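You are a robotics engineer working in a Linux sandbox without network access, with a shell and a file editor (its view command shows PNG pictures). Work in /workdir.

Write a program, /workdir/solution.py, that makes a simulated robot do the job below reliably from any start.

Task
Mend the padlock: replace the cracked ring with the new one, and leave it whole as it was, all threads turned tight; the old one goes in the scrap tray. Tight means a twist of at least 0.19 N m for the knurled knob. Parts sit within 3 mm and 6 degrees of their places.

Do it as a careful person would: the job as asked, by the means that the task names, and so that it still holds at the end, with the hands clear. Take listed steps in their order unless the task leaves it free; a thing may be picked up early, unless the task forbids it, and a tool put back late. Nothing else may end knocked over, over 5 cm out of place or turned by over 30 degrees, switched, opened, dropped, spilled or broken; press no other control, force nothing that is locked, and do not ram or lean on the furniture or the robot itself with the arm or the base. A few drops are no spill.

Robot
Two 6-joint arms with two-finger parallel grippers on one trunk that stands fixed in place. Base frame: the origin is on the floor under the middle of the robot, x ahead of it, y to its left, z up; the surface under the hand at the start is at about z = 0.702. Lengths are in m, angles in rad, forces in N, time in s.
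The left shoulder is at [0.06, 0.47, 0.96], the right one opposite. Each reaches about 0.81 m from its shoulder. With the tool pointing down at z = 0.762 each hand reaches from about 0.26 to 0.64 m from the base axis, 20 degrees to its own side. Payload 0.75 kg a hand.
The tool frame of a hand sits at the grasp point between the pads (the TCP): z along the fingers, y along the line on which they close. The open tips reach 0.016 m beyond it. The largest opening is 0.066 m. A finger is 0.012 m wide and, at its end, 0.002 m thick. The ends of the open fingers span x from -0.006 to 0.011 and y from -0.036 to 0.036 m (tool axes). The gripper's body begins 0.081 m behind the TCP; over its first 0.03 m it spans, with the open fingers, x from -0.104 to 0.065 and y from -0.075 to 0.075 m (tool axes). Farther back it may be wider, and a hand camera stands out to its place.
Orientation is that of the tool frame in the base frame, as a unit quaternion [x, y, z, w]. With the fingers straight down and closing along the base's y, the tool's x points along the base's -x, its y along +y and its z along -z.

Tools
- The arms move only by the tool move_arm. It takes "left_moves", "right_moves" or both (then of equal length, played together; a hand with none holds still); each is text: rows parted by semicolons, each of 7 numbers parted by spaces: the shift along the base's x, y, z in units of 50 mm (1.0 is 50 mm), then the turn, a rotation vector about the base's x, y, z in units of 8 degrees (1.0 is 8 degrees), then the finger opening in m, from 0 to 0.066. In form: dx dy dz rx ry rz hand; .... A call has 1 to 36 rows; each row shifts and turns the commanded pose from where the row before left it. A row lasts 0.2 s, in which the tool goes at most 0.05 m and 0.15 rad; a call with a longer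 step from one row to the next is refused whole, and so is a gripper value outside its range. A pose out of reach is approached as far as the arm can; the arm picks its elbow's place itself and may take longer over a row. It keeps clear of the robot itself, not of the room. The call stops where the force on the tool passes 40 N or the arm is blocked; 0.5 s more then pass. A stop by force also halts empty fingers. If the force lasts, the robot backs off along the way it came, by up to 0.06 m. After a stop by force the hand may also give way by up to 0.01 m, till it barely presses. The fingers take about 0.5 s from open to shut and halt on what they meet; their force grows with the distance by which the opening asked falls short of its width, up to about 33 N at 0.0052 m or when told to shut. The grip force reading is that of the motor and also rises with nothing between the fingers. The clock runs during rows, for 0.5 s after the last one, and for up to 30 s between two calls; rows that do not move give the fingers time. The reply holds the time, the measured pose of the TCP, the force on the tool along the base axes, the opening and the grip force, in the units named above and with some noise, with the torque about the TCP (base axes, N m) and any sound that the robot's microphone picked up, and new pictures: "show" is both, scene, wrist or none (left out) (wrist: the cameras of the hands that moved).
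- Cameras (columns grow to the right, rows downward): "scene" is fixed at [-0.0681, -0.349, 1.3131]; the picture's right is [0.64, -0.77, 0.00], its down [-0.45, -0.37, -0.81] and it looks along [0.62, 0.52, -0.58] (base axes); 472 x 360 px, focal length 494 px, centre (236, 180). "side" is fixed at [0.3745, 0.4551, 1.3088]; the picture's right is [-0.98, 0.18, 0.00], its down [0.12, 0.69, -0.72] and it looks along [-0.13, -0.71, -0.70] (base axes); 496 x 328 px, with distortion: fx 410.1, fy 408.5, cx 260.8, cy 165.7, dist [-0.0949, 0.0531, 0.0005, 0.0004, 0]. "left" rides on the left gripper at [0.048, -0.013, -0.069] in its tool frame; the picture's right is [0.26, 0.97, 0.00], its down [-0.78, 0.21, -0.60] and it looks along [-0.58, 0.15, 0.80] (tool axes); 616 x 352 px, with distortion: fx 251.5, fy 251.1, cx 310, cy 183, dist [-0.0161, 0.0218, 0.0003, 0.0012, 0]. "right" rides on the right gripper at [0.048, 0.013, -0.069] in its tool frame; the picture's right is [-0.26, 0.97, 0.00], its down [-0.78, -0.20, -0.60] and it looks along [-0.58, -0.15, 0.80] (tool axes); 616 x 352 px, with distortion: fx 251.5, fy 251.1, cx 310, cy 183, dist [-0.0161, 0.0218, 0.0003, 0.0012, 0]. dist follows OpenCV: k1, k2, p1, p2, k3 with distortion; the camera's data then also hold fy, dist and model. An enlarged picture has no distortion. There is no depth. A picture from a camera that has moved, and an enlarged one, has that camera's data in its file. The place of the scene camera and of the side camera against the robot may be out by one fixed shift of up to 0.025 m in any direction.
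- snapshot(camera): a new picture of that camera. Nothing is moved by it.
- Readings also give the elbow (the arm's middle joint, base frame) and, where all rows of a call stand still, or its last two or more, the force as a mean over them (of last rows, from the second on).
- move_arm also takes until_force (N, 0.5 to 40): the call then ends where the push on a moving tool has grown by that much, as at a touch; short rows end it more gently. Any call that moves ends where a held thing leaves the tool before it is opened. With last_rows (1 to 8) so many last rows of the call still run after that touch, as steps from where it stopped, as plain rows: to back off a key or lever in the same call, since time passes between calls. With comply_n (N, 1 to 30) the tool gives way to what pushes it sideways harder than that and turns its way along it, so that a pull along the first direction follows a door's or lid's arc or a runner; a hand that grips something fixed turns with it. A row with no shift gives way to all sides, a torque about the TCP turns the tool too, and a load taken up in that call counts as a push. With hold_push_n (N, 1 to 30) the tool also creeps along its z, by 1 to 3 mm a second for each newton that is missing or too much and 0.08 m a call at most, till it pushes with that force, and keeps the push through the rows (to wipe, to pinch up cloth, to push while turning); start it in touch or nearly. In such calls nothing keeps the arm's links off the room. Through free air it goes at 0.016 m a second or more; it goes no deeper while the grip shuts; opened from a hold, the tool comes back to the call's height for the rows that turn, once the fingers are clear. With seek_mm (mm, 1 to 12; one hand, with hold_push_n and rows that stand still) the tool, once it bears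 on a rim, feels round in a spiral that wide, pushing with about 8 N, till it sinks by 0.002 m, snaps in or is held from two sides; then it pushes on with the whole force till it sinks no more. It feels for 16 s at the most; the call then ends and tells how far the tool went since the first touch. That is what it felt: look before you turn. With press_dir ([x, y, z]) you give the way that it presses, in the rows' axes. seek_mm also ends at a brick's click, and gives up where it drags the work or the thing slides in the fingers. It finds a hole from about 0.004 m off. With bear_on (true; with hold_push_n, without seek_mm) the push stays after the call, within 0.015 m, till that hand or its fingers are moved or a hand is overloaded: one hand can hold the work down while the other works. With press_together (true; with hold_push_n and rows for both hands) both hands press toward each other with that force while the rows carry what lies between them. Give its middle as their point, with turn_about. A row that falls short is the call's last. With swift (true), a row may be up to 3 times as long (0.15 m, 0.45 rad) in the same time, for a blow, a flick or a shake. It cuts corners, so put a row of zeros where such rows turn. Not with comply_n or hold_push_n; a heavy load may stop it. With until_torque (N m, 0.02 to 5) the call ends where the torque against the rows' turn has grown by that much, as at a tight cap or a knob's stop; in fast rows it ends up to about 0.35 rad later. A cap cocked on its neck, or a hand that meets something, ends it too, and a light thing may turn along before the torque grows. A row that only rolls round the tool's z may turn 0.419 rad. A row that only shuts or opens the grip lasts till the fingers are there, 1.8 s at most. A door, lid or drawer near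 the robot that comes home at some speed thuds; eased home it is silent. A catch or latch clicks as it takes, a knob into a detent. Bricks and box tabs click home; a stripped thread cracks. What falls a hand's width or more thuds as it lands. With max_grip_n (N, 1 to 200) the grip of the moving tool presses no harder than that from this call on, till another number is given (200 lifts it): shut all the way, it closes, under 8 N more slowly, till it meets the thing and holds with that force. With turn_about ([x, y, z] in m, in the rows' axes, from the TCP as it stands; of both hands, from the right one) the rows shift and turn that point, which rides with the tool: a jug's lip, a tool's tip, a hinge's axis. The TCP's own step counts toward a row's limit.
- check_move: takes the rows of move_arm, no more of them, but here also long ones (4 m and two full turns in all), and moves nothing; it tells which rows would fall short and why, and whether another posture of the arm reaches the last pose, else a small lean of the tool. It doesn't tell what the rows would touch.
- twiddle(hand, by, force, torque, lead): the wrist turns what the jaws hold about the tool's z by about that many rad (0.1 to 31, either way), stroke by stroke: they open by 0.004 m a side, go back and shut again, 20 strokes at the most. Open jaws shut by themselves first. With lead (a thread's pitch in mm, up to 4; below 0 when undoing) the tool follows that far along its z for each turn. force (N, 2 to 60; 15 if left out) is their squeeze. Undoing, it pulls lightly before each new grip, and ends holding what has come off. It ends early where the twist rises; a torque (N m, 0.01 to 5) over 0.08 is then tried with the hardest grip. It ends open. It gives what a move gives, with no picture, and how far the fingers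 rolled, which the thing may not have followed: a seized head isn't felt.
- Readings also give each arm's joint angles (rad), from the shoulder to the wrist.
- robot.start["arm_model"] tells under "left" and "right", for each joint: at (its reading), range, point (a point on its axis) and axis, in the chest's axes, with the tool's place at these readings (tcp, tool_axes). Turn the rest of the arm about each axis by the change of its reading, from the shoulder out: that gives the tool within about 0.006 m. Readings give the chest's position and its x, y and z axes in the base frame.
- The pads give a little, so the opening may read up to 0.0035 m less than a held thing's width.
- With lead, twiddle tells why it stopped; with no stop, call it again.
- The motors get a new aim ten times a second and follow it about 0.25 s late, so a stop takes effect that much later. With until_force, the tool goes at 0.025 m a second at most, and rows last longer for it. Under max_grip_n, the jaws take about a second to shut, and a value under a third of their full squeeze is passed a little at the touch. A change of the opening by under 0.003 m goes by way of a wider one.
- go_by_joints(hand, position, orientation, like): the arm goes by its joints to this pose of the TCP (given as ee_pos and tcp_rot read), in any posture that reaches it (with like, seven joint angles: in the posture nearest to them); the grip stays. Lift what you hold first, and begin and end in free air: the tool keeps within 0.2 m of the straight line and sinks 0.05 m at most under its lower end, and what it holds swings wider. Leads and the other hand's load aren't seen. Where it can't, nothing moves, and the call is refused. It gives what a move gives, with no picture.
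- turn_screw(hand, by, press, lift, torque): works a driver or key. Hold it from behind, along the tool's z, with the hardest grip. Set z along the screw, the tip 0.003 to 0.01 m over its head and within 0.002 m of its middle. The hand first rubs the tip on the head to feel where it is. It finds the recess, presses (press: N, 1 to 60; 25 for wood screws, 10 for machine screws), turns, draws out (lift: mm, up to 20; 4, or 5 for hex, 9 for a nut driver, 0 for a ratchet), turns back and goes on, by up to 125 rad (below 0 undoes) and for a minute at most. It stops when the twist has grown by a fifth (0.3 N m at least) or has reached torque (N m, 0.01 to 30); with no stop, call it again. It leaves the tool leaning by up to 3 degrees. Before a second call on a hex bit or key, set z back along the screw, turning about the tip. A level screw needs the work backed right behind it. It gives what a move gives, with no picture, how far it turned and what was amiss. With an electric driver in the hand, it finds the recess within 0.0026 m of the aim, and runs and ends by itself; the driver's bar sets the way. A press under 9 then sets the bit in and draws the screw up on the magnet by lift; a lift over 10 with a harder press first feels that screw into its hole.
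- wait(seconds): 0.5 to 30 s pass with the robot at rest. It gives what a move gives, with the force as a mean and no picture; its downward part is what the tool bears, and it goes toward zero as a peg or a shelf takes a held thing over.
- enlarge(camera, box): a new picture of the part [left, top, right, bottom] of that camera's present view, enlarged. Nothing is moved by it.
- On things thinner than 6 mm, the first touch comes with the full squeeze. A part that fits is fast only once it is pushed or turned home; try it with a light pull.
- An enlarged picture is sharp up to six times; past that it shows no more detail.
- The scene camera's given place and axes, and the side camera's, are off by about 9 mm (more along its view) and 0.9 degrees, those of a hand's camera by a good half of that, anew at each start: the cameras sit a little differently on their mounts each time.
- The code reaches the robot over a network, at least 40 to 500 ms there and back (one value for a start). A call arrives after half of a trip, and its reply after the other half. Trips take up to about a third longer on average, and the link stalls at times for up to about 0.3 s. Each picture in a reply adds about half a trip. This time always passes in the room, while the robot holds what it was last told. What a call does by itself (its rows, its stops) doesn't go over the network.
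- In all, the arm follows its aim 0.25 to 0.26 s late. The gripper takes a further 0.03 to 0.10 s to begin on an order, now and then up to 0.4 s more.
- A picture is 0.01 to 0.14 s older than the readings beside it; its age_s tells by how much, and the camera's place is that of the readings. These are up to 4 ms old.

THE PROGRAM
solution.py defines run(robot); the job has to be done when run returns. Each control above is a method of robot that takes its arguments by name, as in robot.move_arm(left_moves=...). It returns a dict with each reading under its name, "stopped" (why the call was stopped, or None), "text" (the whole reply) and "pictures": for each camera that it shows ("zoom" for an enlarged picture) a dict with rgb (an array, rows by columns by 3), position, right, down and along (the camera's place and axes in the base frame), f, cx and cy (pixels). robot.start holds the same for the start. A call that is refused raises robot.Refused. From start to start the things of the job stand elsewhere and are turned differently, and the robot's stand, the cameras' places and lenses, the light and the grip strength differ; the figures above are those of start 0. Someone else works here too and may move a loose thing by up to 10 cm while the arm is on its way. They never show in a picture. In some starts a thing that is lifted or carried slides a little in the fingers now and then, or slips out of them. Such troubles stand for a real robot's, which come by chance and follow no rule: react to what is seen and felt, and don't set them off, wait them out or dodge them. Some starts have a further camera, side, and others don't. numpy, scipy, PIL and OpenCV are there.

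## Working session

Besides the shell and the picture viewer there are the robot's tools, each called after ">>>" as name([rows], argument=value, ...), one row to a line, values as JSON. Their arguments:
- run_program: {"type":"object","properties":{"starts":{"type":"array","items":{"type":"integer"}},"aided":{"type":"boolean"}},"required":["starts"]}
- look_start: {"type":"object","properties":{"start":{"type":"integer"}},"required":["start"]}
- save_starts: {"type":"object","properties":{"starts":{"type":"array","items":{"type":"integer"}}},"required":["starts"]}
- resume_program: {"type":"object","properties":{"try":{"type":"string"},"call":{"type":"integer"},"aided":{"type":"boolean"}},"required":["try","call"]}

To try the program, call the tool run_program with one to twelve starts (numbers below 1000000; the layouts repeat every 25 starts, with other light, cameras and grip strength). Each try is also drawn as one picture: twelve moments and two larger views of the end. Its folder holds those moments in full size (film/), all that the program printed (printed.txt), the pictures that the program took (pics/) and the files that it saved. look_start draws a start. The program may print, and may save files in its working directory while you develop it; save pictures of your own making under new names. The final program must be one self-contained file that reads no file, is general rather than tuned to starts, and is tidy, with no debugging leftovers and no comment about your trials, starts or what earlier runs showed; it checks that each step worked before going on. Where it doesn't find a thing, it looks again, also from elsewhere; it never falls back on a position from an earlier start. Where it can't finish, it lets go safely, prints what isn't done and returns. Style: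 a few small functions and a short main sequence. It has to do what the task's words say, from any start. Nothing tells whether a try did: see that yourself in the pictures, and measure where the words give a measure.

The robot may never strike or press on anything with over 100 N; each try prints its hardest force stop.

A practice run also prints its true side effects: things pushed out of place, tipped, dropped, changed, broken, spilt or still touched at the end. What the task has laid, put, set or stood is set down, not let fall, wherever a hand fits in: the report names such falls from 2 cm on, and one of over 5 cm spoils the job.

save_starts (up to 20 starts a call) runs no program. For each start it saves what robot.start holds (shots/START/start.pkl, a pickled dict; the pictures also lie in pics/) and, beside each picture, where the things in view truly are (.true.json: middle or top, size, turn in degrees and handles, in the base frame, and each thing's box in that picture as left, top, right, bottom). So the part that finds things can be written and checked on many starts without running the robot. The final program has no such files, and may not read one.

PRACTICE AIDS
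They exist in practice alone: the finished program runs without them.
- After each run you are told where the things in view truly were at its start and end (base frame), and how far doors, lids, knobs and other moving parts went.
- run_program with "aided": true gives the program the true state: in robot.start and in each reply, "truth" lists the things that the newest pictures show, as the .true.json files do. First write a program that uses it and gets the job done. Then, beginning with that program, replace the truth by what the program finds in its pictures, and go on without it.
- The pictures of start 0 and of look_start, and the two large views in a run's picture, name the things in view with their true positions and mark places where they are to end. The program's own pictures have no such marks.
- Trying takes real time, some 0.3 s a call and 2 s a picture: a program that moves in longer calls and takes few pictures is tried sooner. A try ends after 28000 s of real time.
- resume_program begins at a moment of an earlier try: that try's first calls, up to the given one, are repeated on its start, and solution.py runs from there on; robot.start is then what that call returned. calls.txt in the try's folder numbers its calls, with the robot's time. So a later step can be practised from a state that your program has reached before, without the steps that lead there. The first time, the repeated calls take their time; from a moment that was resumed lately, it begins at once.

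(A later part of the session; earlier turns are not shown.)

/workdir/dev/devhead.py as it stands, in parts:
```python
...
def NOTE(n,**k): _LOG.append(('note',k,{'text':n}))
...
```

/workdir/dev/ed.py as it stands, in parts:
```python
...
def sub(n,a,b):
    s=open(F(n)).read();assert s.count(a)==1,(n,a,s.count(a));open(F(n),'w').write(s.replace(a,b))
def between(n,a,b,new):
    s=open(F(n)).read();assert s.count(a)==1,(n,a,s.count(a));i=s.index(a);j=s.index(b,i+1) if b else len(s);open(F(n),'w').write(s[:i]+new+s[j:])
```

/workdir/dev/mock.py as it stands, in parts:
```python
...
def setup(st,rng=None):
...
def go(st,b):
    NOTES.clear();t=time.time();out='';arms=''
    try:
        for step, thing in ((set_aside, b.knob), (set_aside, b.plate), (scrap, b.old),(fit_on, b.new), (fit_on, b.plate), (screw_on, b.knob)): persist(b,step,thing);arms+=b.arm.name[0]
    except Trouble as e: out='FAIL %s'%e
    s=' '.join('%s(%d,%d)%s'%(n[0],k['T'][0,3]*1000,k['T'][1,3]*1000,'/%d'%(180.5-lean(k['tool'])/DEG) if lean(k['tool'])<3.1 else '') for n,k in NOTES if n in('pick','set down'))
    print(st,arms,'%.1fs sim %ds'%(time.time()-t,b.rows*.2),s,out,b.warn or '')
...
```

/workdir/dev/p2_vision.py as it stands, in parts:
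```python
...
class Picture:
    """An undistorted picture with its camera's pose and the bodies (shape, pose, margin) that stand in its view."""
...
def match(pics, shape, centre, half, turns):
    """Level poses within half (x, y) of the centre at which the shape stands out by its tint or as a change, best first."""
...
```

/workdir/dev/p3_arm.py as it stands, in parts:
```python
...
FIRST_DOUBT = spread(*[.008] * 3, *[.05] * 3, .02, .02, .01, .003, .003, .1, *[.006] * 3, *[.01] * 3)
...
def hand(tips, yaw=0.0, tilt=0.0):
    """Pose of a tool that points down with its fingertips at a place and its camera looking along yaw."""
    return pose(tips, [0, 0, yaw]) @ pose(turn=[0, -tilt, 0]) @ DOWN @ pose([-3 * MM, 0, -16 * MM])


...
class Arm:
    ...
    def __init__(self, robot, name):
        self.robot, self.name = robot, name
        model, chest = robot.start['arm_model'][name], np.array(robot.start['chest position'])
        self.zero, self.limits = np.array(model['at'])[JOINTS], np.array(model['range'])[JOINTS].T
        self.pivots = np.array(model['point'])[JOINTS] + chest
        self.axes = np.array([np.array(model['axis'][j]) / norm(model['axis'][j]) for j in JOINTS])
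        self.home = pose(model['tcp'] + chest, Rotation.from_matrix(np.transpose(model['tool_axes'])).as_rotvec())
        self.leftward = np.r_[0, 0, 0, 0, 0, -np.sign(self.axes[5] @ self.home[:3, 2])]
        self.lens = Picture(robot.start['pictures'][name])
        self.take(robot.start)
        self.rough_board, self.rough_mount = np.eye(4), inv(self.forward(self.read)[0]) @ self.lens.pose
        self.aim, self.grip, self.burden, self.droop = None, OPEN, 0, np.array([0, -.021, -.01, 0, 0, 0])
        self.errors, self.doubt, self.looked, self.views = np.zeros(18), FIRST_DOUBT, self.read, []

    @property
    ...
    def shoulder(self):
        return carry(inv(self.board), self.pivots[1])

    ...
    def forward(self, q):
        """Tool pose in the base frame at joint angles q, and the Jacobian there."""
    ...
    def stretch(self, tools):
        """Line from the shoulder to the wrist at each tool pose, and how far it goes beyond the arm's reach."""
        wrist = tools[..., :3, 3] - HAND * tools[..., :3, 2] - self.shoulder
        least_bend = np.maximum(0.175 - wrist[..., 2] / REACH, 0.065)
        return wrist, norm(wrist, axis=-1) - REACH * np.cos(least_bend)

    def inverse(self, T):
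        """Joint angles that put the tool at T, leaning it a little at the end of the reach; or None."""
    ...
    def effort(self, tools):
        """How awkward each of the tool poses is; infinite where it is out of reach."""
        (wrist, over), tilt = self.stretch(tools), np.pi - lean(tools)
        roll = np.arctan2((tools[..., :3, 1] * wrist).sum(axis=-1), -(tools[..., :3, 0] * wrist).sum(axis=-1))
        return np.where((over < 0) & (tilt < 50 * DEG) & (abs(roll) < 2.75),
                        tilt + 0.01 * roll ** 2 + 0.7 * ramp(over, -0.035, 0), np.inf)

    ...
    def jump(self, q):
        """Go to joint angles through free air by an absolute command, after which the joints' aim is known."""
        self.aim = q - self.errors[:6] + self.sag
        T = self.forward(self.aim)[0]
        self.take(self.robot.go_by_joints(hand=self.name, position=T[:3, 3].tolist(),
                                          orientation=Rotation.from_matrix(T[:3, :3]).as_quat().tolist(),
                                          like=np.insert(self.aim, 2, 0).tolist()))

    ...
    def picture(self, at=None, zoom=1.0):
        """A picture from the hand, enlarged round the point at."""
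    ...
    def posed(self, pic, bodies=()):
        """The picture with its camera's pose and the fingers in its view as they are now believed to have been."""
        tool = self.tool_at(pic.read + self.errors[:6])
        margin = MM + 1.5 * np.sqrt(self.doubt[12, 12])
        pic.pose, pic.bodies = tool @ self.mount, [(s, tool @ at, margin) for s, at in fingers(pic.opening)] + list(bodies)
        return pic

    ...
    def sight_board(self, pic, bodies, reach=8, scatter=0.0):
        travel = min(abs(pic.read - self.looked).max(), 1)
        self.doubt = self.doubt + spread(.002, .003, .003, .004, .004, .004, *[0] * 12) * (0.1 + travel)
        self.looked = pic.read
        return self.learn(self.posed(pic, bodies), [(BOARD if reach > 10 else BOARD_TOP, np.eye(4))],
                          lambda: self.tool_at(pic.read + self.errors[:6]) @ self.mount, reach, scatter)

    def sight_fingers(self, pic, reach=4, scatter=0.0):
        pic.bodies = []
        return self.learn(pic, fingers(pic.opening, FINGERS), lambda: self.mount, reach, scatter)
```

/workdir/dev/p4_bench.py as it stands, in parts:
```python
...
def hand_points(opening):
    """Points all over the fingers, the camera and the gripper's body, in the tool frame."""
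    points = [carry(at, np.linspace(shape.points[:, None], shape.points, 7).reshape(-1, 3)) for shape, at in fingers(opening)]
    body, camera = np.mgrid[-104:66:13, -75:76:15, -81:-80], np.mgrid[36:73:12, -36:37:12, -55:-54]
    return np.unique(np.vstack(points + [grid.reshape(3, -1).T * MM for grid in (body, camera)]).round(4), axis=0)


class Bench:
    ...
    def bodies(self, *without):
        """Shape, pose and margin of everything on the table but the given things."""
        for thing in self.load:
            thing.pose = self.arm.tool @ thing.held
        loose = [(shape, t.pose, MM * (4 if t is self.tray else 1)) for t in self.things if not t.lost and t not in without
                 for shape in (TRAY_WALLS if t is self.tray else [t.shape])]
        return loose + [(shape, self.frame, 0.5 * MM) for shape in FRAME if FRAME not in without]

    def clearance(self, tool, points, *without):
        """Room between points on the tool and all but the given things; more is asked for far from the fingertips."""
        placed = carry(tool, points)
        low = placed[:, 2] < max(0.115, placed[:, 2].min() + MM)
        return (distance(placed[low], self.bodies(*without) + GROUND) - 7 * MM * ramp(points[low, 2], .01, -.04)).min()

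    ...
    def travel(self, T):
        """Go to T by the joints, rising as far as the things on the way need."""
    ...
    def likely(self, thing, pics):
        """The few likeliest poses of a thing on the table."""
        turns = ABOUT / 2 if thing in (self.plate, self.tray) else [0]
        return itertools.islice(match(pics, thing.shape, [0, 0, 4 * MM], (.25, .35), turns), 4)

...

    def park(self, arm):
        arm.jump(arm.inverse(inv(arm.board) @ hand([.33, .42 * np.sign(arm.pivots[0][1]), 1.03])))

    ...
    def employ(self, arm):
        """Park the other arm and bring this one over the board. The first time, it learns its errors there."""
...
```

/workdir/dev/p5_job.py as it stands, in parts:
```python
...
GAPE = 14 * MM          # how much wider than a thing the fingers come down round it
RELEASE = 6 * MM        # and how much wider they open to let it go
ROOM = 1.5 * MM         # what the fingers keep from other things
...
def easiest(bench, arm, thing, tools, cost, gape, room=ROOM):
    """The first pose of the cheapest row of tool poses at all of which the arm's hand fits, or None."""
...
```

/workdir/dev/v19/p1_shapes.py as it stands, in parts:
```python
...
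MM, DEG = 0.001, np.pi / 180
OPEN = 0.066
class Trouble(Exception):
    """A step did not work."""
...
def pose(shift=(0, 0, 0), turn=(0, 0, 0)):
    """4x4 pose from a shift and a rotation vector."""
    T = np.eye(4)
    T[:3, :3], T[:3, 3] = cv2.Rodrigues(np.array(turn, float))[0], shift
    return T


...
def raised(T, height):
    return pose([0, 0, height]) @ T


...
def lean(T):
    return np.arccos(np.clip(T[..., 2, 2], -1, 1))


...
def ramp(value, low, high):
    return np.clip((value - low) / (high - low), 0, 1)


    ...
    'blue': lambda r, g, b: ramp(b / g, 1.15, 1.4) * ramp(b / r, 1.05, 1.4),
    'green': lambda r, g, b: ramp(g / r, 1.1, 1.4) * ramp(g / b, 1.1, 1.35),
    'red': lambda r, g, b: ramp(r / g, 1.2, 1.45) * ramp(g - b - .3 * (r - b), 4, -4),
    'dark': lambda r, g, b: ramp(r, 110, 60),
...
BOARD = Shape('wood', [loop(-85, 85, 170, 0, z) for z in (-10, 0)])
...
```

```bash
cd /workdir && cat dev/p5_job.py dev/devtail.py
```

```text
# ---------------------------------------------------------------- handling

GAPE = 14 * MM          # how much wider than a thing the fingers come down round it
RELEASE = 6 * MM        # and how much wider they open to let it go
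ROOM = 1.5 * MM         # what the fingers keep from other things
PLATE_WEIGHT = 1.7      # N


def easiest(bench, arm, thing, tools, cost, gape, room=ROOM):
    """The first pose of the cheapest row of tool poses at all of which the arm's hand fits, or None."""
    cost = cost + arm.effort(tools).sum(axis=1) + 0.02 * norm(tools[:, 0] - arm.tool, axis=(1, 2))
    for row in tools[np.argsort(cost)[:min(np.isfinite(cost).sum(), 800)]]:
        if all(bench.fits(arm, tool, thing, gape, room) for tool in row):
            return row[0]
    return None


def choose_grasp(bench, thing, goal):
    """Employ an arm that can take a thing and give its tool pose; if there is one, a grasp that also suits the goal."""
    ways = ([thing.pose, goal], [thing.pose])[goal is None:]
    for room, places, arm, gape in itertools.product((ROOM, 0, -ROOM), ways, bench.arms, (GAPE, RELEASE)):
        tool = easiest(bench, arm, thing, np.array(places) @ thing.grasps[:, None], -1.5 * lean(thing.grasps), gape, room)
        if tool is not None:
            bench.employ(arm)
            arm.grip = thing.shape.size[1] + gape
            return tool
    raise Trouble('the %s cannot be reached' % thing.name)


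def approach(bench, thing, choose):
    """Hover over the tool pose that choose gives and look at the thing, till that pose stays as it is."""
    for looks in range(4):
        tool = choose()
        if looks and norm(gap(bench.arm.tool, raised(tool, HOVER)) * [1, 1, .2, .03, .03, .03]) < 0.012:
            return tool
        bench.travel(raised(tool, HOVER))
        bench.inspect(thing)
    raise Trouble('the %s is not seen clearly' % thing.name)


def close_on(arm, thing, tool):
    """Come down round a thing and shut the fingers; they have to stay at its height and as far apart as it is wide."""
    arm.settle(raised(tool, thing.shape.size[2] + 3 * MM), 2 * MM, 5 * MM)
    arm.settle(tool, level=thing.leeway - MM)
    arm.set_grip(0)
    NOTE('closed', miss=gap(arm.tool, tool), opening=arm.opening)  #dev
    if not holds(arm, thing) or abs(gap(arm.tool, tool)[2]) > thing.leeway:
        raise Trouble('the fingers did not meet the %s squarely' % thing.name)


def holds(arm, thing):
    return abs(arm.opening - thing.shape.size[1]) < 4.5 * MM


def take_hold(bench, thing):
    thing.held = inv(bench.arm.tool) @ thing.pose
    thing.held[1, 3], bench.arm.burden = 0, PLATE_WEIGHT * (thing is bench.plate)


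def comes_off(arm):
    """Pull lightly on what is gripped; if the padlock's weight hangs on it, let it back."""
    start, aim = arm.tool, arm.aim
    for height in (5 * MM, 9 * MM):
        arm.glide(raised(start, height), free=False)
        NOTE('pull', step=gap(start, arm.tool), pull=arm.pull)  #dev
        if arm.pull > 4.6 + arm.burden / 2:
            arm.send(np.linspace(arm.aim, aim, 3))
            return False
    return True


def lift(bench, thing):
    bench.arm.glide(raised(bench.arm.tool, HOVER - 5 * MM), 0.03)
    NOTE('lifted', pull=bench.arm.pull)  #dev
    bench.inspect(thing)


def pick(bench, thing, goal=None):
    """Take a thing and lift it clear, unless it is in the hand already."""
    if thing.held is None:
        tool = approach(bench, thing, lambda: choose_grasp(bench, thing, goal))
        NOTE('pick', T=thing.pose, tool=tool)  #dev
        close_on(bench.arm, thing, tool)
        take_hold(bench, thing)
        if not comes_off(bench.arm):
            thing.held = None
            raise Trouble('the %s sticks' % thing.name)
        lift(bench, thing)


def let_go(bench, thing):
    """Open the fingers, draw back, and see where the thing has come to lie."""
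    arm = bench.arm
    thing.pose, thing.held = arm.tool @ thing.held, None
    arm.set_grip(arm.opening + (GAPE if bench.fits(arm, raised(arm.tool, 4 * MM), thing, GAPE, 0) else RELEASE))
    arm.glide(raised(arm.tool, HOVER))
    bench.inspect(thing)


def stances(thing):
    """Poses in which the hand can stand the held thing on the origin."""
    poses = np.array([spun(yaw) @ pitched(tilt) @ DOWN @ thing.held for yaw in ABOUT for tilt in np.arange(-45, 50, 5) * DEG])
    poses[:, :3, 3] = np.outer((poses[:, 2, :3] @ thing.shape.points.T).min(axis=1), [0, 0, -1])
    return poses


def choose_place(bench, thing, places, cost, gape):
    """Tool pose that brings the held thing, as upright as may be, to the best of the given poses."""
    tools = places @ inv(thing.held)
    tool = easiest(bench, bench.arm, thing, tools.reshape(-1, 1, 4, 4), (cost + 5 * lean(places)).ravel(), gape)
    if tool is None:
        raise Trouble('there is no room to set the %s down' % thing.name)
    return tool


def set_down(bench, thing, tool):
    NOTE('set down', T=tool @ thing.held, tool=tool)  #dev
    bench.arm.settle(raised(tool, 22 * MM), 2 * MM, 4 * MM)
    bench.arm.glide(raised(tool, 8 * MM))
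    if bench.arm.lower(raised(tool, -MM)) > 8 * MM:
        raise Trouble('something is under the %s' % thing.name)
    let_go(bench, thing)


def lay_by(bench, thing):
    """Set the held thing down on a free part of the board."""
    cell, grid = 5 * MM, square(0.2, 5 * MM)
    room = np.minimum(distance(grid + [0, 0, cell], bench.bodies(thing) + [(TRAY, bench.tray.pose), GROUND[0]]),
                      (BOARD.size / 2 - abs(grid))[..., :2].min(axis=-1) + cell) - thing.shape.size[1] / 2
    spots = grid[::2, ::2][room[::2, ::2] > 8 * MM]
    places = np.array([pose(spot) for spot in spots])[:, None] @ stances(thing)
    ends = [places[..., :2, 3] + places[..., :2, 0] * side * np.diff(thing.shape.size[:2]) / 2 for side in (1, -1)]
    room = np.min([room[tuple(np.moveaxis(np.rint(end / cell).astype(int) + len(grid) // 2, -1, 0))] for end in ends], axis=0)
    cost = np.where(room > 8 * MM, 0.5 * ramp(room, 0.025, 0) + norm(spots, axis=1)[:, None], np.inf)
    tool = choose_place(bench, thing, places, cost, GAPE + RELEASE)
    bench.travel(raised(tool, HOVER))
    set_down(bench, thing, tool)


def slip_on(bench, thing, seat):
    """Lower the held thing over the spindle to its seat, feeling round in a spiral where it bears on something."""
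    arm, left = bench.arm, STUD_TOP + thing.shape.size[2] / 2 - seat[2, 3] + MM
    bench.travel(raised(seat, left + 16 * MM) @ inv(thing.held))
    bench.inspect(thing)
    for k in range(6):
        tool = pose(0.3 * MM * k * spun(2.4 * k)[:3, 0]) @ bench.frame @ seat @ inv(thing.held)
        arm.settle(raised(tool, left + 3.5 * MM), 0.7 * MM)
        left = arm.lower(tool)
        if left < 3 * MM:
            return
    bench.look(); scene(bench)  #dev
    raise Trouble('the %s does not go over the spindle' % thing.name)


def recover(bench):
    """After a trouble: see whether the hand still holds its load, and draw back."""
    arm = bench.arm
    for thing in bench.load:
        if not holds(arm, thing):
            thing.pose, thing.held, thing.lost = arm.tool @ thing.held, None, True
    if not bench.load:
        arm.set_grip(min(arm.opening + RELEASE, OPEN))
    for _ in range(2 * (arm.tool[2, 3] < 0.13)):
        arm.nudge(np.r_[0, 0, 0.022, 0, 0, 0], free=False)
    arm.jump(arm.q)


# ---------------------------------------------------------------- the thread

STROKE = 5.2                        # rad that the wrist rolls at a go
RISE = 1.25 * MM * STROKE / (2 * np.pi)
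THREAD = 8 * MM                     # how far the knob runs on the spindle
TIGHT = 0.19 + 0.1                  # N m, with what the wrist's friction adds to the reading
STIFF = 0.11                        # and what a knob that runs freely stays under
UPRIGHT = spread(*[.002] * 3, *[1e-4] * 3)


def on_spindle(knob):
    return knob.held is None and norm(gap(knob.pose, raised(knob.seat, THREAD / 2))[:3]) < THREAD and lean(knob.pose) < 0.2


def on_knob(bench, at, roll):
    """Tool pose that grips the upright knob at a place, the wrist rolled that far."""
    outward = at - bench.arm.shoulder
    return pose(at, [0, 0, np.arctan2(outward[1], outward[0]) + roll]) @ bench.knob.grasp


def grip_knob(bench, roll):
    """Grip the knob on the spindle with the wrist rolled that far."""
    bench.employ(bench.arms[0])
    arm, knob = bench.arm, bench.knob
    arm.grip, knob.pose = KNOB.size[1] + GAPE, pose(knob.pose[:3, 3])
    above = raised(on_knob(bench, knob.pose[:3, 3], roll), 0.03)
    if norm(gap(arm.tool, above)[:3]) < 0.012 and lean(arm.tool) > 175 * DEG:
        arm.roll((arm.inverse(above) - arm.q) @ arm.leftward)
    else:
        bench.travel(above)
    bench.inspect(knob, UPRIGHT)
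    close_on(arm, knob, on_knob(bench, knob.pose[:3, 3], roll))


def leave_knob(arm):
    arm.roll(0)
    arm.set_grip(KNOB.size[1] + GAPE)
    arm.glide(raised(arm.tool, 0.03))


def wandered(arm, start):
    """Whether the fingers have slid sideways, as they do on a knob that doesn't turn with them."""
    return norm(gap(start, arm.tool)[:2]) > 4 * MM


def unscrew(bench, knob):
    for _ in range(14):
        grip_knob(bench, -STROKE / 2)
        arm, start = bench.arm, bench.arm.tool
        arm.roll(0.4, pace=0.1)
        NOTE('loosen', twist=arm.twist, step=gap(start, arm.tool))  #dev
        if -arm.twist < STIFF and not wandered(arm, start):
            arm.roll(STROKE - 0.4)
            knob.pose = raised(knob.pose, RISE)
            take_hold(bench, knob)
            if knob.pose[2, 3] - knob.seat[2, 3] > THREAD - 1.5 * RISE and comes_off(arm):
                return lift(bench, knob)
            knob.held = None
        leave_knob(arm)
    raise Trouble('the knob does not come off')


def start_thread(bench, knob):
    pick(bench, knob)
    if knob.lost or lean(knob.held) < 175 * DEG or abs(knob.held[0, 3] - MM) > 2.5 * MM:
        return lay_by(bench, knob)
    knob.held = pose(knob.held[:3, 3]) @ DOWN
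    slip_on(bench, knob, on_knob(bench, knob.seat[:3, 3] + [0, 0, THREAD], STROKE / 2) @ inv(knob.grasp))
    bench.arm.roll(-STROKE, pressing=True)
    knob.pose = bench.arm.tool @ knob.held
    NOTE('started', T=knob.pose)  #dev
    if not comes_off(bench.arm):
        knob.held = None
        leave_knob(bench.arm)


def tighten(arm):
    """Turn the gripped knob on in steps, small ones once it resists; gives whether two readings in a row showed it tight."""
    start, twists, turned = arm.tool, [0, 0], 0
    while turned < STROKE and min(twists[-2:]) < TIGHT and not wandered(arm, start):
        step = 0.02 if max(twists[-5:]) > STIFF else 0.18
        arm.send([arm.aim - step * arm.leftward] * 2)
        twists.append(arm.twist)
        turned += step
    NOTE('twists', twists=np.round(twists[2:], 2).tolist(), step=gap(start, arm.tool))  #dev
    return min(twists[-2:]) >= TIGHT


def wind_on(bench, knob):
    """Turn the knob on, stroke by stroke, till it is tight."""
    for _ in range(14):
        grip_knob(bench, STROKE / 2)
        far = knob.pose[2, 3] - knob.seat[2, 3] > 2.6 * RISE
        bench.arm.roll(-STROKE * far, until_torque=STIFF)
        tight = not far and tighten(bench.arm)
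        leave_knob(bench.arm)
        if tight:
            return
    raise Trouble('the knob does not get tight')


# ---------------------------------------------------------------- the steps; each is repeated till it sees its work done

def set_aside(bench, thing):
    bench.find(thing)
    if thing.held is None and distance(carry(thing.pose, thing.shape.points), bench.bodies(*bench.things)).min() > 0.01:
        return True
    if thing is bench.knob and on_spindle(thing):
        unscrew(bench, thing)
    pick(bench, thing)
    lay_by(bench, thing)


def scrap(bench, ring):
    def in_tray():
        return choose_place(bench, ring, pose(carry(tray.pose, [0, 0, -6 * MM])) @ stances(ring), 0, RELEASE)

    tray = bench.tray
    bench.find(ring)
    bench.find(tray)
    if ring.held is None and distance(ring.pose[:3, 3], [(TRAY, tray.pose)]) < 0:
        return True
    pick(bench, ring)
    set_down(bench, ring, approach(bench, tray, in_tray))


def fit_on(bench, thing):
    bench.find(thing)
    miss = gap(thing.pose, bench.frame @ thing.seat)
    NOTE('seated', miss=miss)  #dev
    if thing.held is None and norm(miss[:3]) < 2.5 * MM and norm(miss[3:]) < 4 * DEG:
        return True
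    pick(bench, thing, raised(thing.seat, 2 * MM))
    tool = thing.seat @ inv(thing.held)
    if thing.lost or lean(tool) < 122 * DEG or not bench.fits(bench.arm, raised(tool, 4 * MM), thing, RELEASE, -ROOM):
        return lay_by(bench, thing)
    slip_on(bench, thing, thing.seat)
    let_go(bench, thing)


def screw_on(bench, knob):
    bench.find(knob)
    if not on_spindle(knob):
        return start_thread(bench, knob)
    wind_on(bench, knob)
    bench.inspect(knob, UPRIGHT)
    return norm(gap(knob.pose, bench.frame @ knob.seat)[:3]) < 2.5 * MM


def scene(b,p=(0,0,.07),cam='scene',z=6):  #dev
    pic=Picture(b.robot.start['pictures'][cam]);u=pic.project(carry(b.arm.board,p));W,H=pic.size  #dev
    b.robot.enlarge(camera=cam,box=[int(u[0]-W/2/z),int(u[1]-H/2/z),int(u[0]+W/2/z),int(u[1]+H/2/z)])  #dev


def persist(bench, step, thing):
    """Repeat a step till it finds its work done."""
    for _ in range(10):
        NOTE('STEP', step=step.__name__, thing=thing.name); SAVE(bench, step, thing)  #dev
        try:
            if step(bench, thing):
                return
        except Trouble as trouble:
            print('%s; trying again' % trouble)
            NOTE('TROUBLE', why=str(trouble))  #dev
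            recover(bench)
    raise Trouble('no success with the %s' % thing.name)


def run(robot):
    bench = Bench(robot)
    if RESTORE(bench): bench.survey = lambda: 0  #dev
    bench.survey()
    for step, thing in ((set_aside, bench.knob), (set_aside, bench.plate), (scrap, bench.old),
                        (fit_on, bench.new), (fit_on, bench.plate), (screw_on, bench.knob)):
        if SKIP(step, thing): continue  #dev
        persist(bench, step, thing)

_run=run
def run(robot):
    try: _run(Rec(robot))
    except Exception as e: print('CRASH',repr(e),[(f.name,f.lineno) for f in traceback.extract_tb(e.__traceback__)][2:])
    finally: pickle.dump(_LOG,open('log.pkl','wb'))
```

```bash
cd /workdir && cat dev/mock.py && cat dev/ed.py && cat l.sh && cat dev/moves.py && ls dev runs | head -100
```

```text
# kinematic mock: tests the planners on all layouts
exec(open('/workdir/dev/off.py').read())
import time
class M:
    Refused=RuntimeError
    def __init__(s,st): s.start=pickle.load(open(f'/workdir/shots/{st}/start.pkl','rb'))
def send(a,aims,**o):
    B.rows+=len(aims)+4
    for q in aims:
        T=a.tool_at(q-a.sag);pts=hand_points(round(max(a.grip,a.opening),3))
        c=distance(carry(T,pts),B.bodies(min(B.things[:4],key=lambda t:norm(t.pose[:3,3]-T[:3,3])-(t.held is not None)))+GROUND).min()
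        if c<-.001: B.warn.add('hit %.0f %s'%(c*1000,sys._getframe(2).f_code.co_name))
        if (q!=np.clip(q,*a.limits)).any(): B.warn.add('limit')
    a.stopped=None
    if 'until_torque' in o: B.knob.pose=raised(B.knob.pose,-RISE)
    a.aim=aims[-1];a.read=a.aim-a.sag;a.opening=a.grip;a.twist=1;a.pull=6*(norm(B.knob.pose[:2,3])<.005 and .079<B.knob.pose[2,3]<.088 and a.grip==0)
    if a.grip==0: a.opening=min(B.things,key=lambda t:norm(t.pose[:3,3]-a.tool[:3,3])-(t.held is not None)).shape.size[1]
def jump(a,q): a.aim=q+a.sag;a.read=a.aim-a.sag
Arm.send=send;Arm.jump=jump;FRICTION=FRICTION*0
def inspect(b,t,doubt=None):
    b.bodies();b.rows+=2
    if t.held is None and doubt is None and t is not b.tray and not (t is b.new and norm(t.pose[:3,3]-b.ring0)<.001): t.pose=b.rest(t,t.pose)
    t.read=True;t.lost=False
Bench.inspect=inspect;Bench.look=lambda b:None;scene=lambda *a,**k:None
def setup(st,rng=None):
    global B
    tr=shot_truth(st);B=b=Bench(M(st));b.rows=0;b.warn=set();c=np.array(tr['mending board']['centre']);c[2]=.712
    for a in b.arms:a.rough_board=pose(c);a.views=[0]
    b.arms.sort(key=lambda a:norm(a.shoulder));b.employ(b.arms[0])
    for t,n in((b.new,'new ring'),(b.tray,'scrap tray')):
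        p=tr[n]['centre']-c;d=np.where(abs(p[:2])-[.085,.17]==(abs(p[:2])-[.085,.17]).max(),np.sign(p[:2]),0)
        t.pose=pose(p,np.cross([0,0,1],[*d,0])*tr[n]['tilt']*DEG)@spun((tr[n]['yaw']+90*(t is b.new))*DEG);t.lost=False
    b.ring0=b.new.pose[:3,3].copy()
    return b
def go(st,b):
    NOTES.clear();t=time.time();out='';arms=''
    try:
        for step, thing in ((set_aside, b.knob), (set_aside, b.plate), (scrap, b.old),(fit_on, b.new), (fit_on, b.plate), (screw_on, b.knob)): persist(b,step,thing);arms+=b.arm.name[0]
    except Trouble as e: out='FAIL %s'%e
    s=' '.join('%s(%d,%d)%s'%(n[0],k['T'][0,3]*1000,k['T'][1,3]*1000,'/%d'%(180.5-lean(k['tool'])/DEG) if lean(k['tool'])<3.1 else '') for n,k in NOTES if n in('pick','set down'))
    print(st,arms,'%.1fs sim %ds'%(time.time()-t,b.rows*.2),s,out,b.warn or '')
if __name__=='__main__':
  for st in [int(a) for a in sys.argv[1:]] or range(25): go(st,setup(st))
import glob
def F(n): return glob.glob('/workdir/dev/p%d_*.py'%n)[0]
def sub(n,a,b):
    s=open(F(n)).read();assert s.count(a)==1,(n,a,s.count(a));open(F(n),'w').write(s.replace(a,b))
def between(n,a,b,new):
    s=open(F(n)).read();assert s.count(a)==1,(n,a,s.count(a));i=s.index(a);j=s.index(b,i+1) if b else len(s);open(F(n),'w').write(s[:i]+new+s[j:])
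#!/bin/bash
python3 /workdir/dev/log.py "$@" | grep -v '# follow\|# learn\|frame T\|# lower ' | sed 's/move_arm //; s/  */ /g' | cut -c1-${W:-190}
# where things truly moved between pictures: moves.py RUN.START [lo hi]
import sys;sys.path.insert(0,'/workdir/dev')
from util import *
L=load(sys.argv[1]);c=L[0][1].get('first',0);last={};lo,hi=map(int,sys.argv[2:4]) if sys.argv[2:] else (0,1e9);B=None
for n,k,r in L[1:]:
    if n not in('note','dots'): c+=1
    if n=='note' and lo<=c<=hi and r['text'] in('TROUBLE','STEP'): print(c,'#',*k.values())
    if n=='note' and lo<=c<=hi and r['text'] in('inspect','match'): print(c,' ',r['text'],k['thing'],'%.2f'%k.get('share',k.get('score')),(k['T'][:3,3]*1000).round(1),'tilt %.0f'%np.degrees(np.arccos(min(k['T'][2,2],1))))
    tr=r.get('truth') or [];i=0;out=[]
    for t in tr:
        if t['name']=='mending board': B=np.r_[t['centre'][:2],.712]
    for t in tr:
        nm=t['name']
        if nm=='letter ring': nm+=str(i);i+=1
        if not any(w in nm for w in('ring','knob','plate','frame','board','scrap tray')) or B is None: continue
        v=np.r_[np.array(t['centre'])*1000,t['yaw'],t['tilt']]
        if nm not in last or abs(v-last[nm]).max()>2.5:
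            if nm in last: out.append('%s %s'%(nm,(v-np.r_[B*1000,0,0]).round().astype(int)))
            last[nm]=v
    if out and lo<=c<=hi: print(c,'; '.join(out))
dev:
T4.pkl
T4b.pkl
ba.py
c1.py
c2.py
c3.py
cal6.pkl
calls.py
devhead.py
devtail.py
ed.py
exp2.py
exp3.py
exp4.py
exp5.py
exp_base.py
grab.py
jlog.py
loc
log.py
mock.py
moves.py
off.py
old_core.py
p1_shapes.py
p2_vision.py
p3_arm.py
p4_bench.py
p5_job.py
resume.txt
rp.py
show.py
util.py
v10
v18
v19
v7
x1.py
x2.py
x3.py
x4.py
x5.py

runs:
003_start0
004_start2
005_start7
006_start0
006_start1
006_start11
006_start14
006_start18
006_start19
006_start20
006_start21
006_start23
006_start4
006_start6
006_start8
007_start3
007_start7
008_start2
008_start20
008_start3
008_start7
009_start2
010_start2
010_start20
010_start3
010_start7
011_start20
012_start20
013_start20
014_start20
015_start20
016_start20
017_start20
018_start0
018_start1
018_start2
018_start20
018_start22
018_start7
019_start0
019_start11
019_start13
019_start18
019_start19
019_start22
019_start23
019_start3
019_start4
019_start6
019_start7
019_start8
020_start23
021_start23
```

```bash
cd /workdir && export OMP_NUM_THREADS=1 OPENBLAS_NUM_THREADS=1 && cat dev/off.py && cat > /tmp/t.py <<'E'
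__name__='x'
exec(open('/workdir/dev/mock.py').read())
b=setup(11)
_cg=choose_grasp
def choose_grasp(bench, thing, goal):
    ways = ([thing.pose, goal], [thing.pose])[goal is None:]
    for room, places, arm, gape in itertools.product((ROOM, 0, -ROOM), ways, bench.arms, (GAPE, RELEASE)):
        t=time.time()
        tool = easiest(bench, arm, thing, np.array(places) @ thing.grasps[:, None], -1.5 * lean(thing.grasps), gape, room)
        if thing is b.new: print(room,len(places),arm.name,gape,tool is not None,'%.1f'%(time.time()-t))
        if tool is not None:
            if thing is b.new:
                g=inv(thing.pose)@tool
                for h in (0,2,4,10,30): print(h,arm.stretch(raised(thing.seat@g,h*MM))[1],arm.inverse(raised(thing.seat@g,h*MM)),b.clearance(raised(thing.seat@g,h*MM),hand_points(thing.shape.size[1]+RELEASE),thing))
            bench.employ(arm)
            arm.grip = thing.shape.size[1] + gape
            return tool
go(11,b)
E
python3 /tmp/t.py 2>&1 | head -70
```

```text
# offline helpers: load the program's parts with dev hooks
import sys,json;sys.path.insert(0,'/workdir/dev')
from util import *
DOTS=[];NOTES=[]
def NOTE(n,**k): NOTES.append((n,k))
def DEBUG(pic,pixels,good): DOTS.append((pic,pixels,good))
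for f in sorted(glob.glob('/workdir/dev/p[0-9]_*.py')): exec(compile(open(f).read(),f,'exec'))
def draw(pic,dots=None,s=1):
    im=cv2.resize(pic.rgb[...,::-1].astype(np.uint8),None,fx=s,fy=s)
    for p,px,good in (dots if dots is not None else [d for d in DOTS if d[0] is pic][-1:]):
        for u,g in zip(px,good): cv2.circle(im,tuple((((u+.5)*s-.5)*8).round().astype(int)),6,(0,255,0) if g else (0,0,255),-1,cv2.LINE_AA,3)
    return im
class Fake:
    def __init__(s,start): s.start=start
def truth(L,name,upto=None):
    for n,k,r in L[:upto][::-1]:
        for t in r.get('truth') or []:
            if t['name']==name: return t
def shot_truth(s):
    return {t['name']:t for f in sorted(glob.glob(f'/workdir/shots/{s}/pics/*.true.json')) for t in json.load(open(f))['things']}
def yaw(T): return np.degrees(np.arctan2(T[1,0],T[0,0]))
def fmt(T): return '%s yaw %.1f tilt %.1f'%(np.round(T[:3,3]*1000,1),yaw(T),np.degrees(lean(T)))
class Halt(BaseException): pass
class Replay:
    """plays a log back to the program; raises Halt after call `upto`"""
    Refused=RuntimeError
    def __init__(s,L,upto=None):
        s.start=L[0][2];s.calls=[e for e in L[1:] if e[0] not in('note','dots')];s.c=0;s.upto=upto or len(s.calls)
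    def __getattr__(s,n):
        def g(**k):
            if s.c>=s.upto: raise Halt()
            m,kk,r=s.calls[s.c];s.c+=1
            assert m==n,(s.c,m,n)
            return r
        return g
def overlay(pic,pieces,s=2):
    im=draw(pic,[],s)
    for sh,T in pieces:
        for u in pic.project(outline(pic,T,sh)[0]): cv2.circle(im,tuple((((u+.5)*s-.5)*8).round().astype(int)),7,(0,255,0),-1,cv2.LINE_AA,3)
    return im
def SAVE(*a): pass
def RESTORE(b): return False
def SKIP(*a): return False
def SH(): return [BOARD,POCKET,TRAY,RING,PLATE,KNOB]+TRAY_WALLS+FRAME+FINGERS+KNUCKLES
def problems(name):
    P=pickle.load(open('/workdir/dev/loc/%s.pkl'%name,'rb'))
    for p in P:
        d=p['pic'];pic=Picture.__new__(Picture);pic.__dict__.update(d);pic.rgb=d['rgb'].astype('f');pic.bodies=[(SH()[i],T,m) for i,T,m in d['bodies']];p['pic']=pic;p['name']=name
    return P
def crop(pic,pieces,at,half=70,s=4):
    im=overlay(pic,pieces,s);u=(pic.project(at)*s).astype(int)
    return cv2.getRectSubPix(im,(2*half*s,2*half*s),(float(u[0]),float(u[1])))
0.0015 2 left 0.014 False 0.0
0.0015 2 left 0.006 False 0.0
0.0015 2 right 0.014 False 0.0
0.0015 2 right 0.006 False 0.0
0.0015 1 left 0.014 False 0.1
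0.0015 1 left 0.006 False 0.1
0.0015 1 right 0.014 True 0.0
0 0.23141264604775702 None 0.004523273288172168
2 0.23069096341285467 None 0.005935301288172171
4 0.22998051580894008 None 0.007347329288172173
10 0.22791667112301084 None 0.011929876626140423
30 0.22177090819074152 None 0.0168962611792836
0.0015 2 left 0.014 False 0.0
0.0015 2 left 0.006 False 0.0
0.0015 2 right 0.014 False 0.0
0.0015 2 right 0.006 False 0.0
0.0015 1 left 0.014 False 0.2
0.0015 1 left 0.006 False 0.2
0.0015 1 right 0.014 True 0.0
0 0.23141264604775702 None 0.004523273288172168
2 0.23069096341285467 None 0.005935301288172171
4 0.22998051580894008 None 0.007347329288172173
10 0.22791667112301084 None 0.011929876626140423
30 0.22177090819074152 None 0.0168962611792836
0.0015 2 left 0.014 False 0.0
0.0015 2 left 0.006 False 0.0
0.0015 2 right 0.014 False 0.0
0.0015 2 right 0.006 False 0.0
0.0015 1 left 0.014 False 0.3
0.0015 1 left 0.006 False 0.3
0.0015 1 right 0.014 True 0.0
0 0.11404381463207114 None 0.005966806013695057
2 0.11376090393180094 None 0.00737883401369506
4 0.11349013268156105 None 0.008790862013695055
10 0.11275067956295837 None 0.011357031073929658
30 0.11107565383577167 None 0.016796481426694577
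0.0015 2 left 0.014 False 0.0
0.0015 2 left 0.006 False 0.0
0.0015 2 right 0.014 False 0.0
0.0015 2 right 0.006 False 0.0
0.0015 1 left 0.014 False 0.3
0.0015 1 left 0.006 False 0.3
0.0015 1 right 0.014 True 0.0
0 0.11404381463207114 None 0.005966806013695057
2 0.11376090393180094 None 0.00737883401369506
4 0.11349013268156105 None 0.008790862013695055
10 0.11275067956295837 None 0.011357031073929658
30 0.11107565383577167 None 0.016796481426694577
0.0015 2 left 0.014 False 0.0
0.0015 2 left 0.006 False 0.0
0.0015 2 right 0.014 False 0.0
0.0015 2 right 0.006 False 0.0
0.0015 1 left 0.014 False 0.2
0.0015 1 left 0.006 False 0.2
0.0015 1 right 0.014 True 0.0
0 0.11404381463207114 None 0.005966806013695064
2 0.11376090393180094 None 0.00737883401369506
4 0.11349013268156105 None 0.008790862013695062
10 0.11275067956295837 None 0.011357031073929658
30 0.11107565383577167 None 0.01679648142669458
0.0015 2 left 0.014 False 0.0
0.0015 2 left 0.006 False 0.0
0.0015 2 right 0.014 False 0.0
0.0015 2 right 0.006 False 0.0
0.0015 1 left 0.014 False 0.2
0.0015 1 left 0.006 False 0.2
0.0015 1 right 0.014 True 0.0
0 0.11404381463207114 None 0.005966806013695064
2 0.11376090393180094 None 0.00737883401369506
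4 0.11349013268156105 None 0.008790862013695062
```

```bash
cd /workdir && export OMP_NUM_THREADS=1 OPENBLAS_NUM_THREADS=1 && cat > /tmp/t.py <<'E'
__name__='x'
exec(open('/workdir/dev/mock.py').read())
for st in range(25):
    b=setup(st)
    def best(a,p,t=b.new):
        tools=pose(p)@t.grasps
        e=a.effort(tools);i=e.argmin()
        return '%3d'%(180-lean(tools[i])/DEG) if np.isfinite(e[i]) else '  -'
    print(st,[(a.name[0],(a.shoulder[:2]*1000).round().astype(int).tolist(),best(a,[0,0,.054]),best(a,b.new.pose[:3,3]),best(a,b.tray.pose[:3,3])) for a in b.arms],'ring',(b.new.pose[:3,3]*1000).round(),'tray',(b.tray.pose[:3,3]*1000).round())
b=setup(11)
for a in b.arms:
    print(a.name)
    for x in (60,30,0,-30,-60): print(x,' '.join(best(a,[x*MM,y*MM,.006]) for y in range(150,-151,-30)))
E
python3 /tmp/t.py 2>&1 | head -70; diff dev/v19/p5_job.py dev/p5_job.py | grep -n -A3 -B3 "lay_by\|spots" | head -60
```

```text
0 [('r', [-365, -420], '  0', '  0', ' 20'), ('l', [-365, 520], ' 19', ' 10', '  0')] ring [-60.  12.   6.] tray [-17. 103.  11.]
1 [('l', [-365, 470], ' 10', ' 19', '  0'), ('r', [-365, -470], ' 10', '  0', ' 10')] ring [-65. -62.   6.] tray [-107.   63.    8.]
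2 [('l', [-365, 320], '  0', '  0', '  0'), ('r', [-365, -620], ' 50', '  -', ' 35')] ring [-6. 71.  6.] tray [-84. -18.  11.]
3 [('l', [-365, 370], '  0', '  0', ' 15'), ('r', [-365, -570], ' 35', '  -', ' 10')] ring [ 69. 115.   6.] tray [   0. -115.   11.]
4 [('l', [-415, 370], '  0', '  0', '  0'), ('r', [-415, -570], ' 45', '  -', ' 30')] ring [ 56. 139.   6.] tray [-95. -10.  10.]
5 [('l', [-365, 320], '  0', '  0', '  5'), ('r', [-365, -620], ' 50', '  -', ' 20')] ring [-40. 148.   6.] tray [   0. -115.   11.]
6 [('l', [-465, 370], ' 10', '  0', '  0'), ('r', [-465, -570], ' 50', '  -', '  -')] ring [-98. 226.  -4.] tray [-55.  80.  11.]
7 [('l', [-365, 320], '  0', '  0', '  5'), ('r', [-365, -620], ' 50', ' 19', ' 20')] ring [-123.  -51.   -4.] tray [   0. -115.   11.]
8 [('r', [-415, -420], ' 10', ' 30', '  0'), ('l', [-415, 520], ' 30', '  0', '  -')] ring [-66. 133.   6.] tray [ 21. -97.  11.]
9 [('l', [-415, 370], '  0', '  0', ' 25'), ('r', [-415, -570], ' 45', '  -', ' 19')] ring [46. 83.  6.] tray [   0. -115.   11.]
10 [('l', [-365, 370], '  0', '  0', '  0'), ('r', [-365, -570], ' 35', ' 19', '  -')] ring [-64. -35.   6.] tray [-93. 149.  10.]
11 [('l', [-415, 420], ' 10', ' 50', '  0'), ('r', [-415, -520], ' 30', ' 50', '  -')] ring [ 99. -41.   1.] tray [ -9. 133.  11.]
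12 [('l', [-365, 370], '  0', '  0', ' 15'), ('r', [-365, -570], ' 35', '  -', ' 10')] ring [-51. 166.   6.] tray [   0. -115.   11.]
13 [('l', [-365, 420], '  0', '  0', ' 30'), ('r', [-365, -520], ' 20', '  -', '  0')] ring [  9. 165.   6.] tray [   0. -115.   11.]
14 [('l', [-365, 320], '  0', '  0', '  5'), ('r', [-365, -620], ' 50', '  -', ' 30')] ring [-79. 116.   6.] tray [ 18. -90.  11.]
15 [('l', [-365, 370], '  0', '  0', ' 15'), ('r', [-365, -570], ' 35', ' 50', ' 10')] ring [-71.  61.   6.] tray [   0. -115.   11.]
16 [('l', [-415, 370], '  0', '  0', '  0'), ('r', [-415, -570], ' 45', '  -', ' 25')] ring [-45. 113.   6.] tray [-92. -24.  10.]
17 [('l', [-365, 370], '  0', '  0', '  0'), ('r', [-365, -570], ' 35', '  -', ' 25')] ring [ 48. 157.   6.] tray [-102.    6.    9.]
18 [('r', [-415, -420], ' 10', ' 50', '  0'), ('l', [-415, 520], ' 30', ' 10', '  -')] ring [ 12. 124.   6.] tray [   0. -115.   11.]
19 [('l', [-365, 370], '  0', '  0', ' 10'), ('r', [-365, -570], ' 35', ' 50', ' 15')] ring [-94.  99.   2.] tray [  1. -87.  11.]
20 [('l', [-415, 420], ' 10', '  0', ' 40'), ('r', [-415, -520], ' 30', '  -', ' 10')] ring [  7. 176.   3.] tray [   0. -115.   11.]
21 [('l', [-415, 420], ' 10', '  0', ' 40'), ('r', [-415, -520], ' 30', ' 35', ' 10')] ring [-92.  62.   3.] tray [   0. -115.   11.]
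22 [('l', [-365, 470], ' 10', '  0', '  0'), ('r', [-365, -470], ' 10', ' 50', '  0')] ring [ 48. 112.   6.] tray [-102.   24.    9.]
23 [('l', [-365, 470], ' 10', ' 19', '  0'), ('r', [-365, -470], ' 10', ' 50', ' 40')] ring [98. 50.  1.] tray [-60. 133.  11.]
24 [('l', [-415, 320], '  0', '  0', ' 19'), ('r', [-415, -620], ' 50', '  -', ' 50')] ring [-130.   81.   -4.] tray [ 55. -85.  11.]
left
60   0   5  10  15  19  25  30  40  50  50   -
30   0   0   0   5  10  19  25  30  40  50  50
0   0   0   0   0   5  10  19  25  35  45  50
-30   0   0   0   0   0   5  10  19  25  35  45
-60   0   0   0   0   0   0   5  15  19  30  40
right
60   -   -   -   -   -  50  45  35  25  19  15
30   -   -   -   -  50  45  35  25  19  15  10
0   -   -   -  50  50  35  25  19  15  10   0
-30   -   -  50  50  40  30  20  15  10   0   0
-60   -   -  50  40  30  25  15  10   0   0   0
```

```bash
cd /workdir && export OMP_NUM_THREADS=1 OPENBLAS_NUM_THREADS=1 && cat > /tmp/e.py <<'E'
exec(open('dev/ed.py').read())
sub(1,"""    'green': lambda r, g, b: ramp(g / r, 1.1, 1.4) * ramp(g / b, 1.1, 1.35),
""","")
sub(3,"""        self.rough_board, self.rough_mount = np.eye(4), inv(self.forward(self.read)[0]) @ self.lens.pose
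        self.aim, self.grip, self.burden, self.droop = None, OPEN, 0, np.array([0, -.021, -.01, 0, 0, 0])
        self.errors, self.doubt, self.looked, self.views = np.zeros(18), FIRST_DOUBT, self.read, []
""","""        self.rough_mount = inv(self.forward(self.read)[0]) @ self.lens.pose
        self.aim, self.grip, self.burden, self.droop = None, OPEN, 0, np.array([0, -.021, -.01, 0, 0, 0])
        self.assume(np.eye(4))

    def assume(self, board):
        \"\"\"Start learning afresh from a rough pose of the board in the base frame.\"\"\"
        self.rough_board, self.errors, self.doubt, self.looked, self.views = board, np.zeros(18), FIRST_DOUBT, self.read, []
""")
between(4,"    def park(self, arm):",None,'''    def nearest(self, point):
        return min(self.arms, key=lambda arm: norm(arm.shoulder - point))

    def lookout(self, arm):
        """Tool poses high over the board from which an arm's camera sees all round it."""
        side = np.sign(arm.shoulder[1])
        back = arm.shoulder * [1, 1, 0] * max(1 - 0.6 / norm(arm.shoulder[:2]), 0)
        return [hand(back + [x, y * side, z], yaw * DEG * side)
                for x, y, z, yaw in ((-.1, .01, .2, -15), (-.03, .02, .15, 70), (-.03, .06, .15, -100))]

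    def employ(self, arm):
        """Park the other arm and bring this one over the board."""
        if arm is not self.arm:
            if self.arm:
                self.travel(self.lookout(self.arm)[0])
            self.arms[arm is self.arms[0]].park()
            arm.jump(arm.reach(self.lookout(arm)[0]))
            self.arm = arm
        if not arm.views:
            self.calibrate(arm)

    def calibrate(self, arm):
        """Learn an arm's errors from views of its fingers and the board. The views are kept to show later changes."""
        views = []
        for tool in self.lookout(arm):
            self.travel(tool)
            views.append(arm.picture())
            if len(views) == 1:
                arm.sight_fingers(views[0], 16, 6 * MM)
                doubt = arm.doubt
                arm.sight_board(views[0], [], 25, 25 * MM)
        self.sketch(views)
        for reach in (16, 8):
            arm.doubt = doubt
            seen = [arm.sight_board(pic, self.bodies(), reach) for pic in views]
        NOTE('calibrated', seen=seen)  #dev
        if not any(seen):
            raise Trouble('the %s hand does not see the board' % arm.name)
        arm.views, arm.viewed = views, self.bodies()

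    def sketch(self, pics):
        """Note the likeliest places of the things that have not been seen yet."""
        for thing in self.tray, self.new:
            if thing.pose is None:
                thing.pose = next(self.likely(thing, [self.arm.posed(pic, self.bodies()) for pic in pics]), None)
                thing.lost = thing.pose is None

    def survey(self):
        """Find the board from all cameras, then look it over from the nearer arm; gives whether that worked."""
        self.arm = self.tray.pose = self.new.pose = None
        pics = [Picture(self.robot.snapshot(camera=name)['pictures'][name])
                for name in ('scene', 'side') if name in self.robot.start['pictures']]
        for arm in self.arms:
            arm.assume(np.eye(4))
            pics.append(arm.picture())
        board = next(match(pics, BOARD, [.45, 0, .712], (.35, .35), np.arange(-90, 90, 6) * DEG), None)
''')
E
echo
```

```text
(no output)
```

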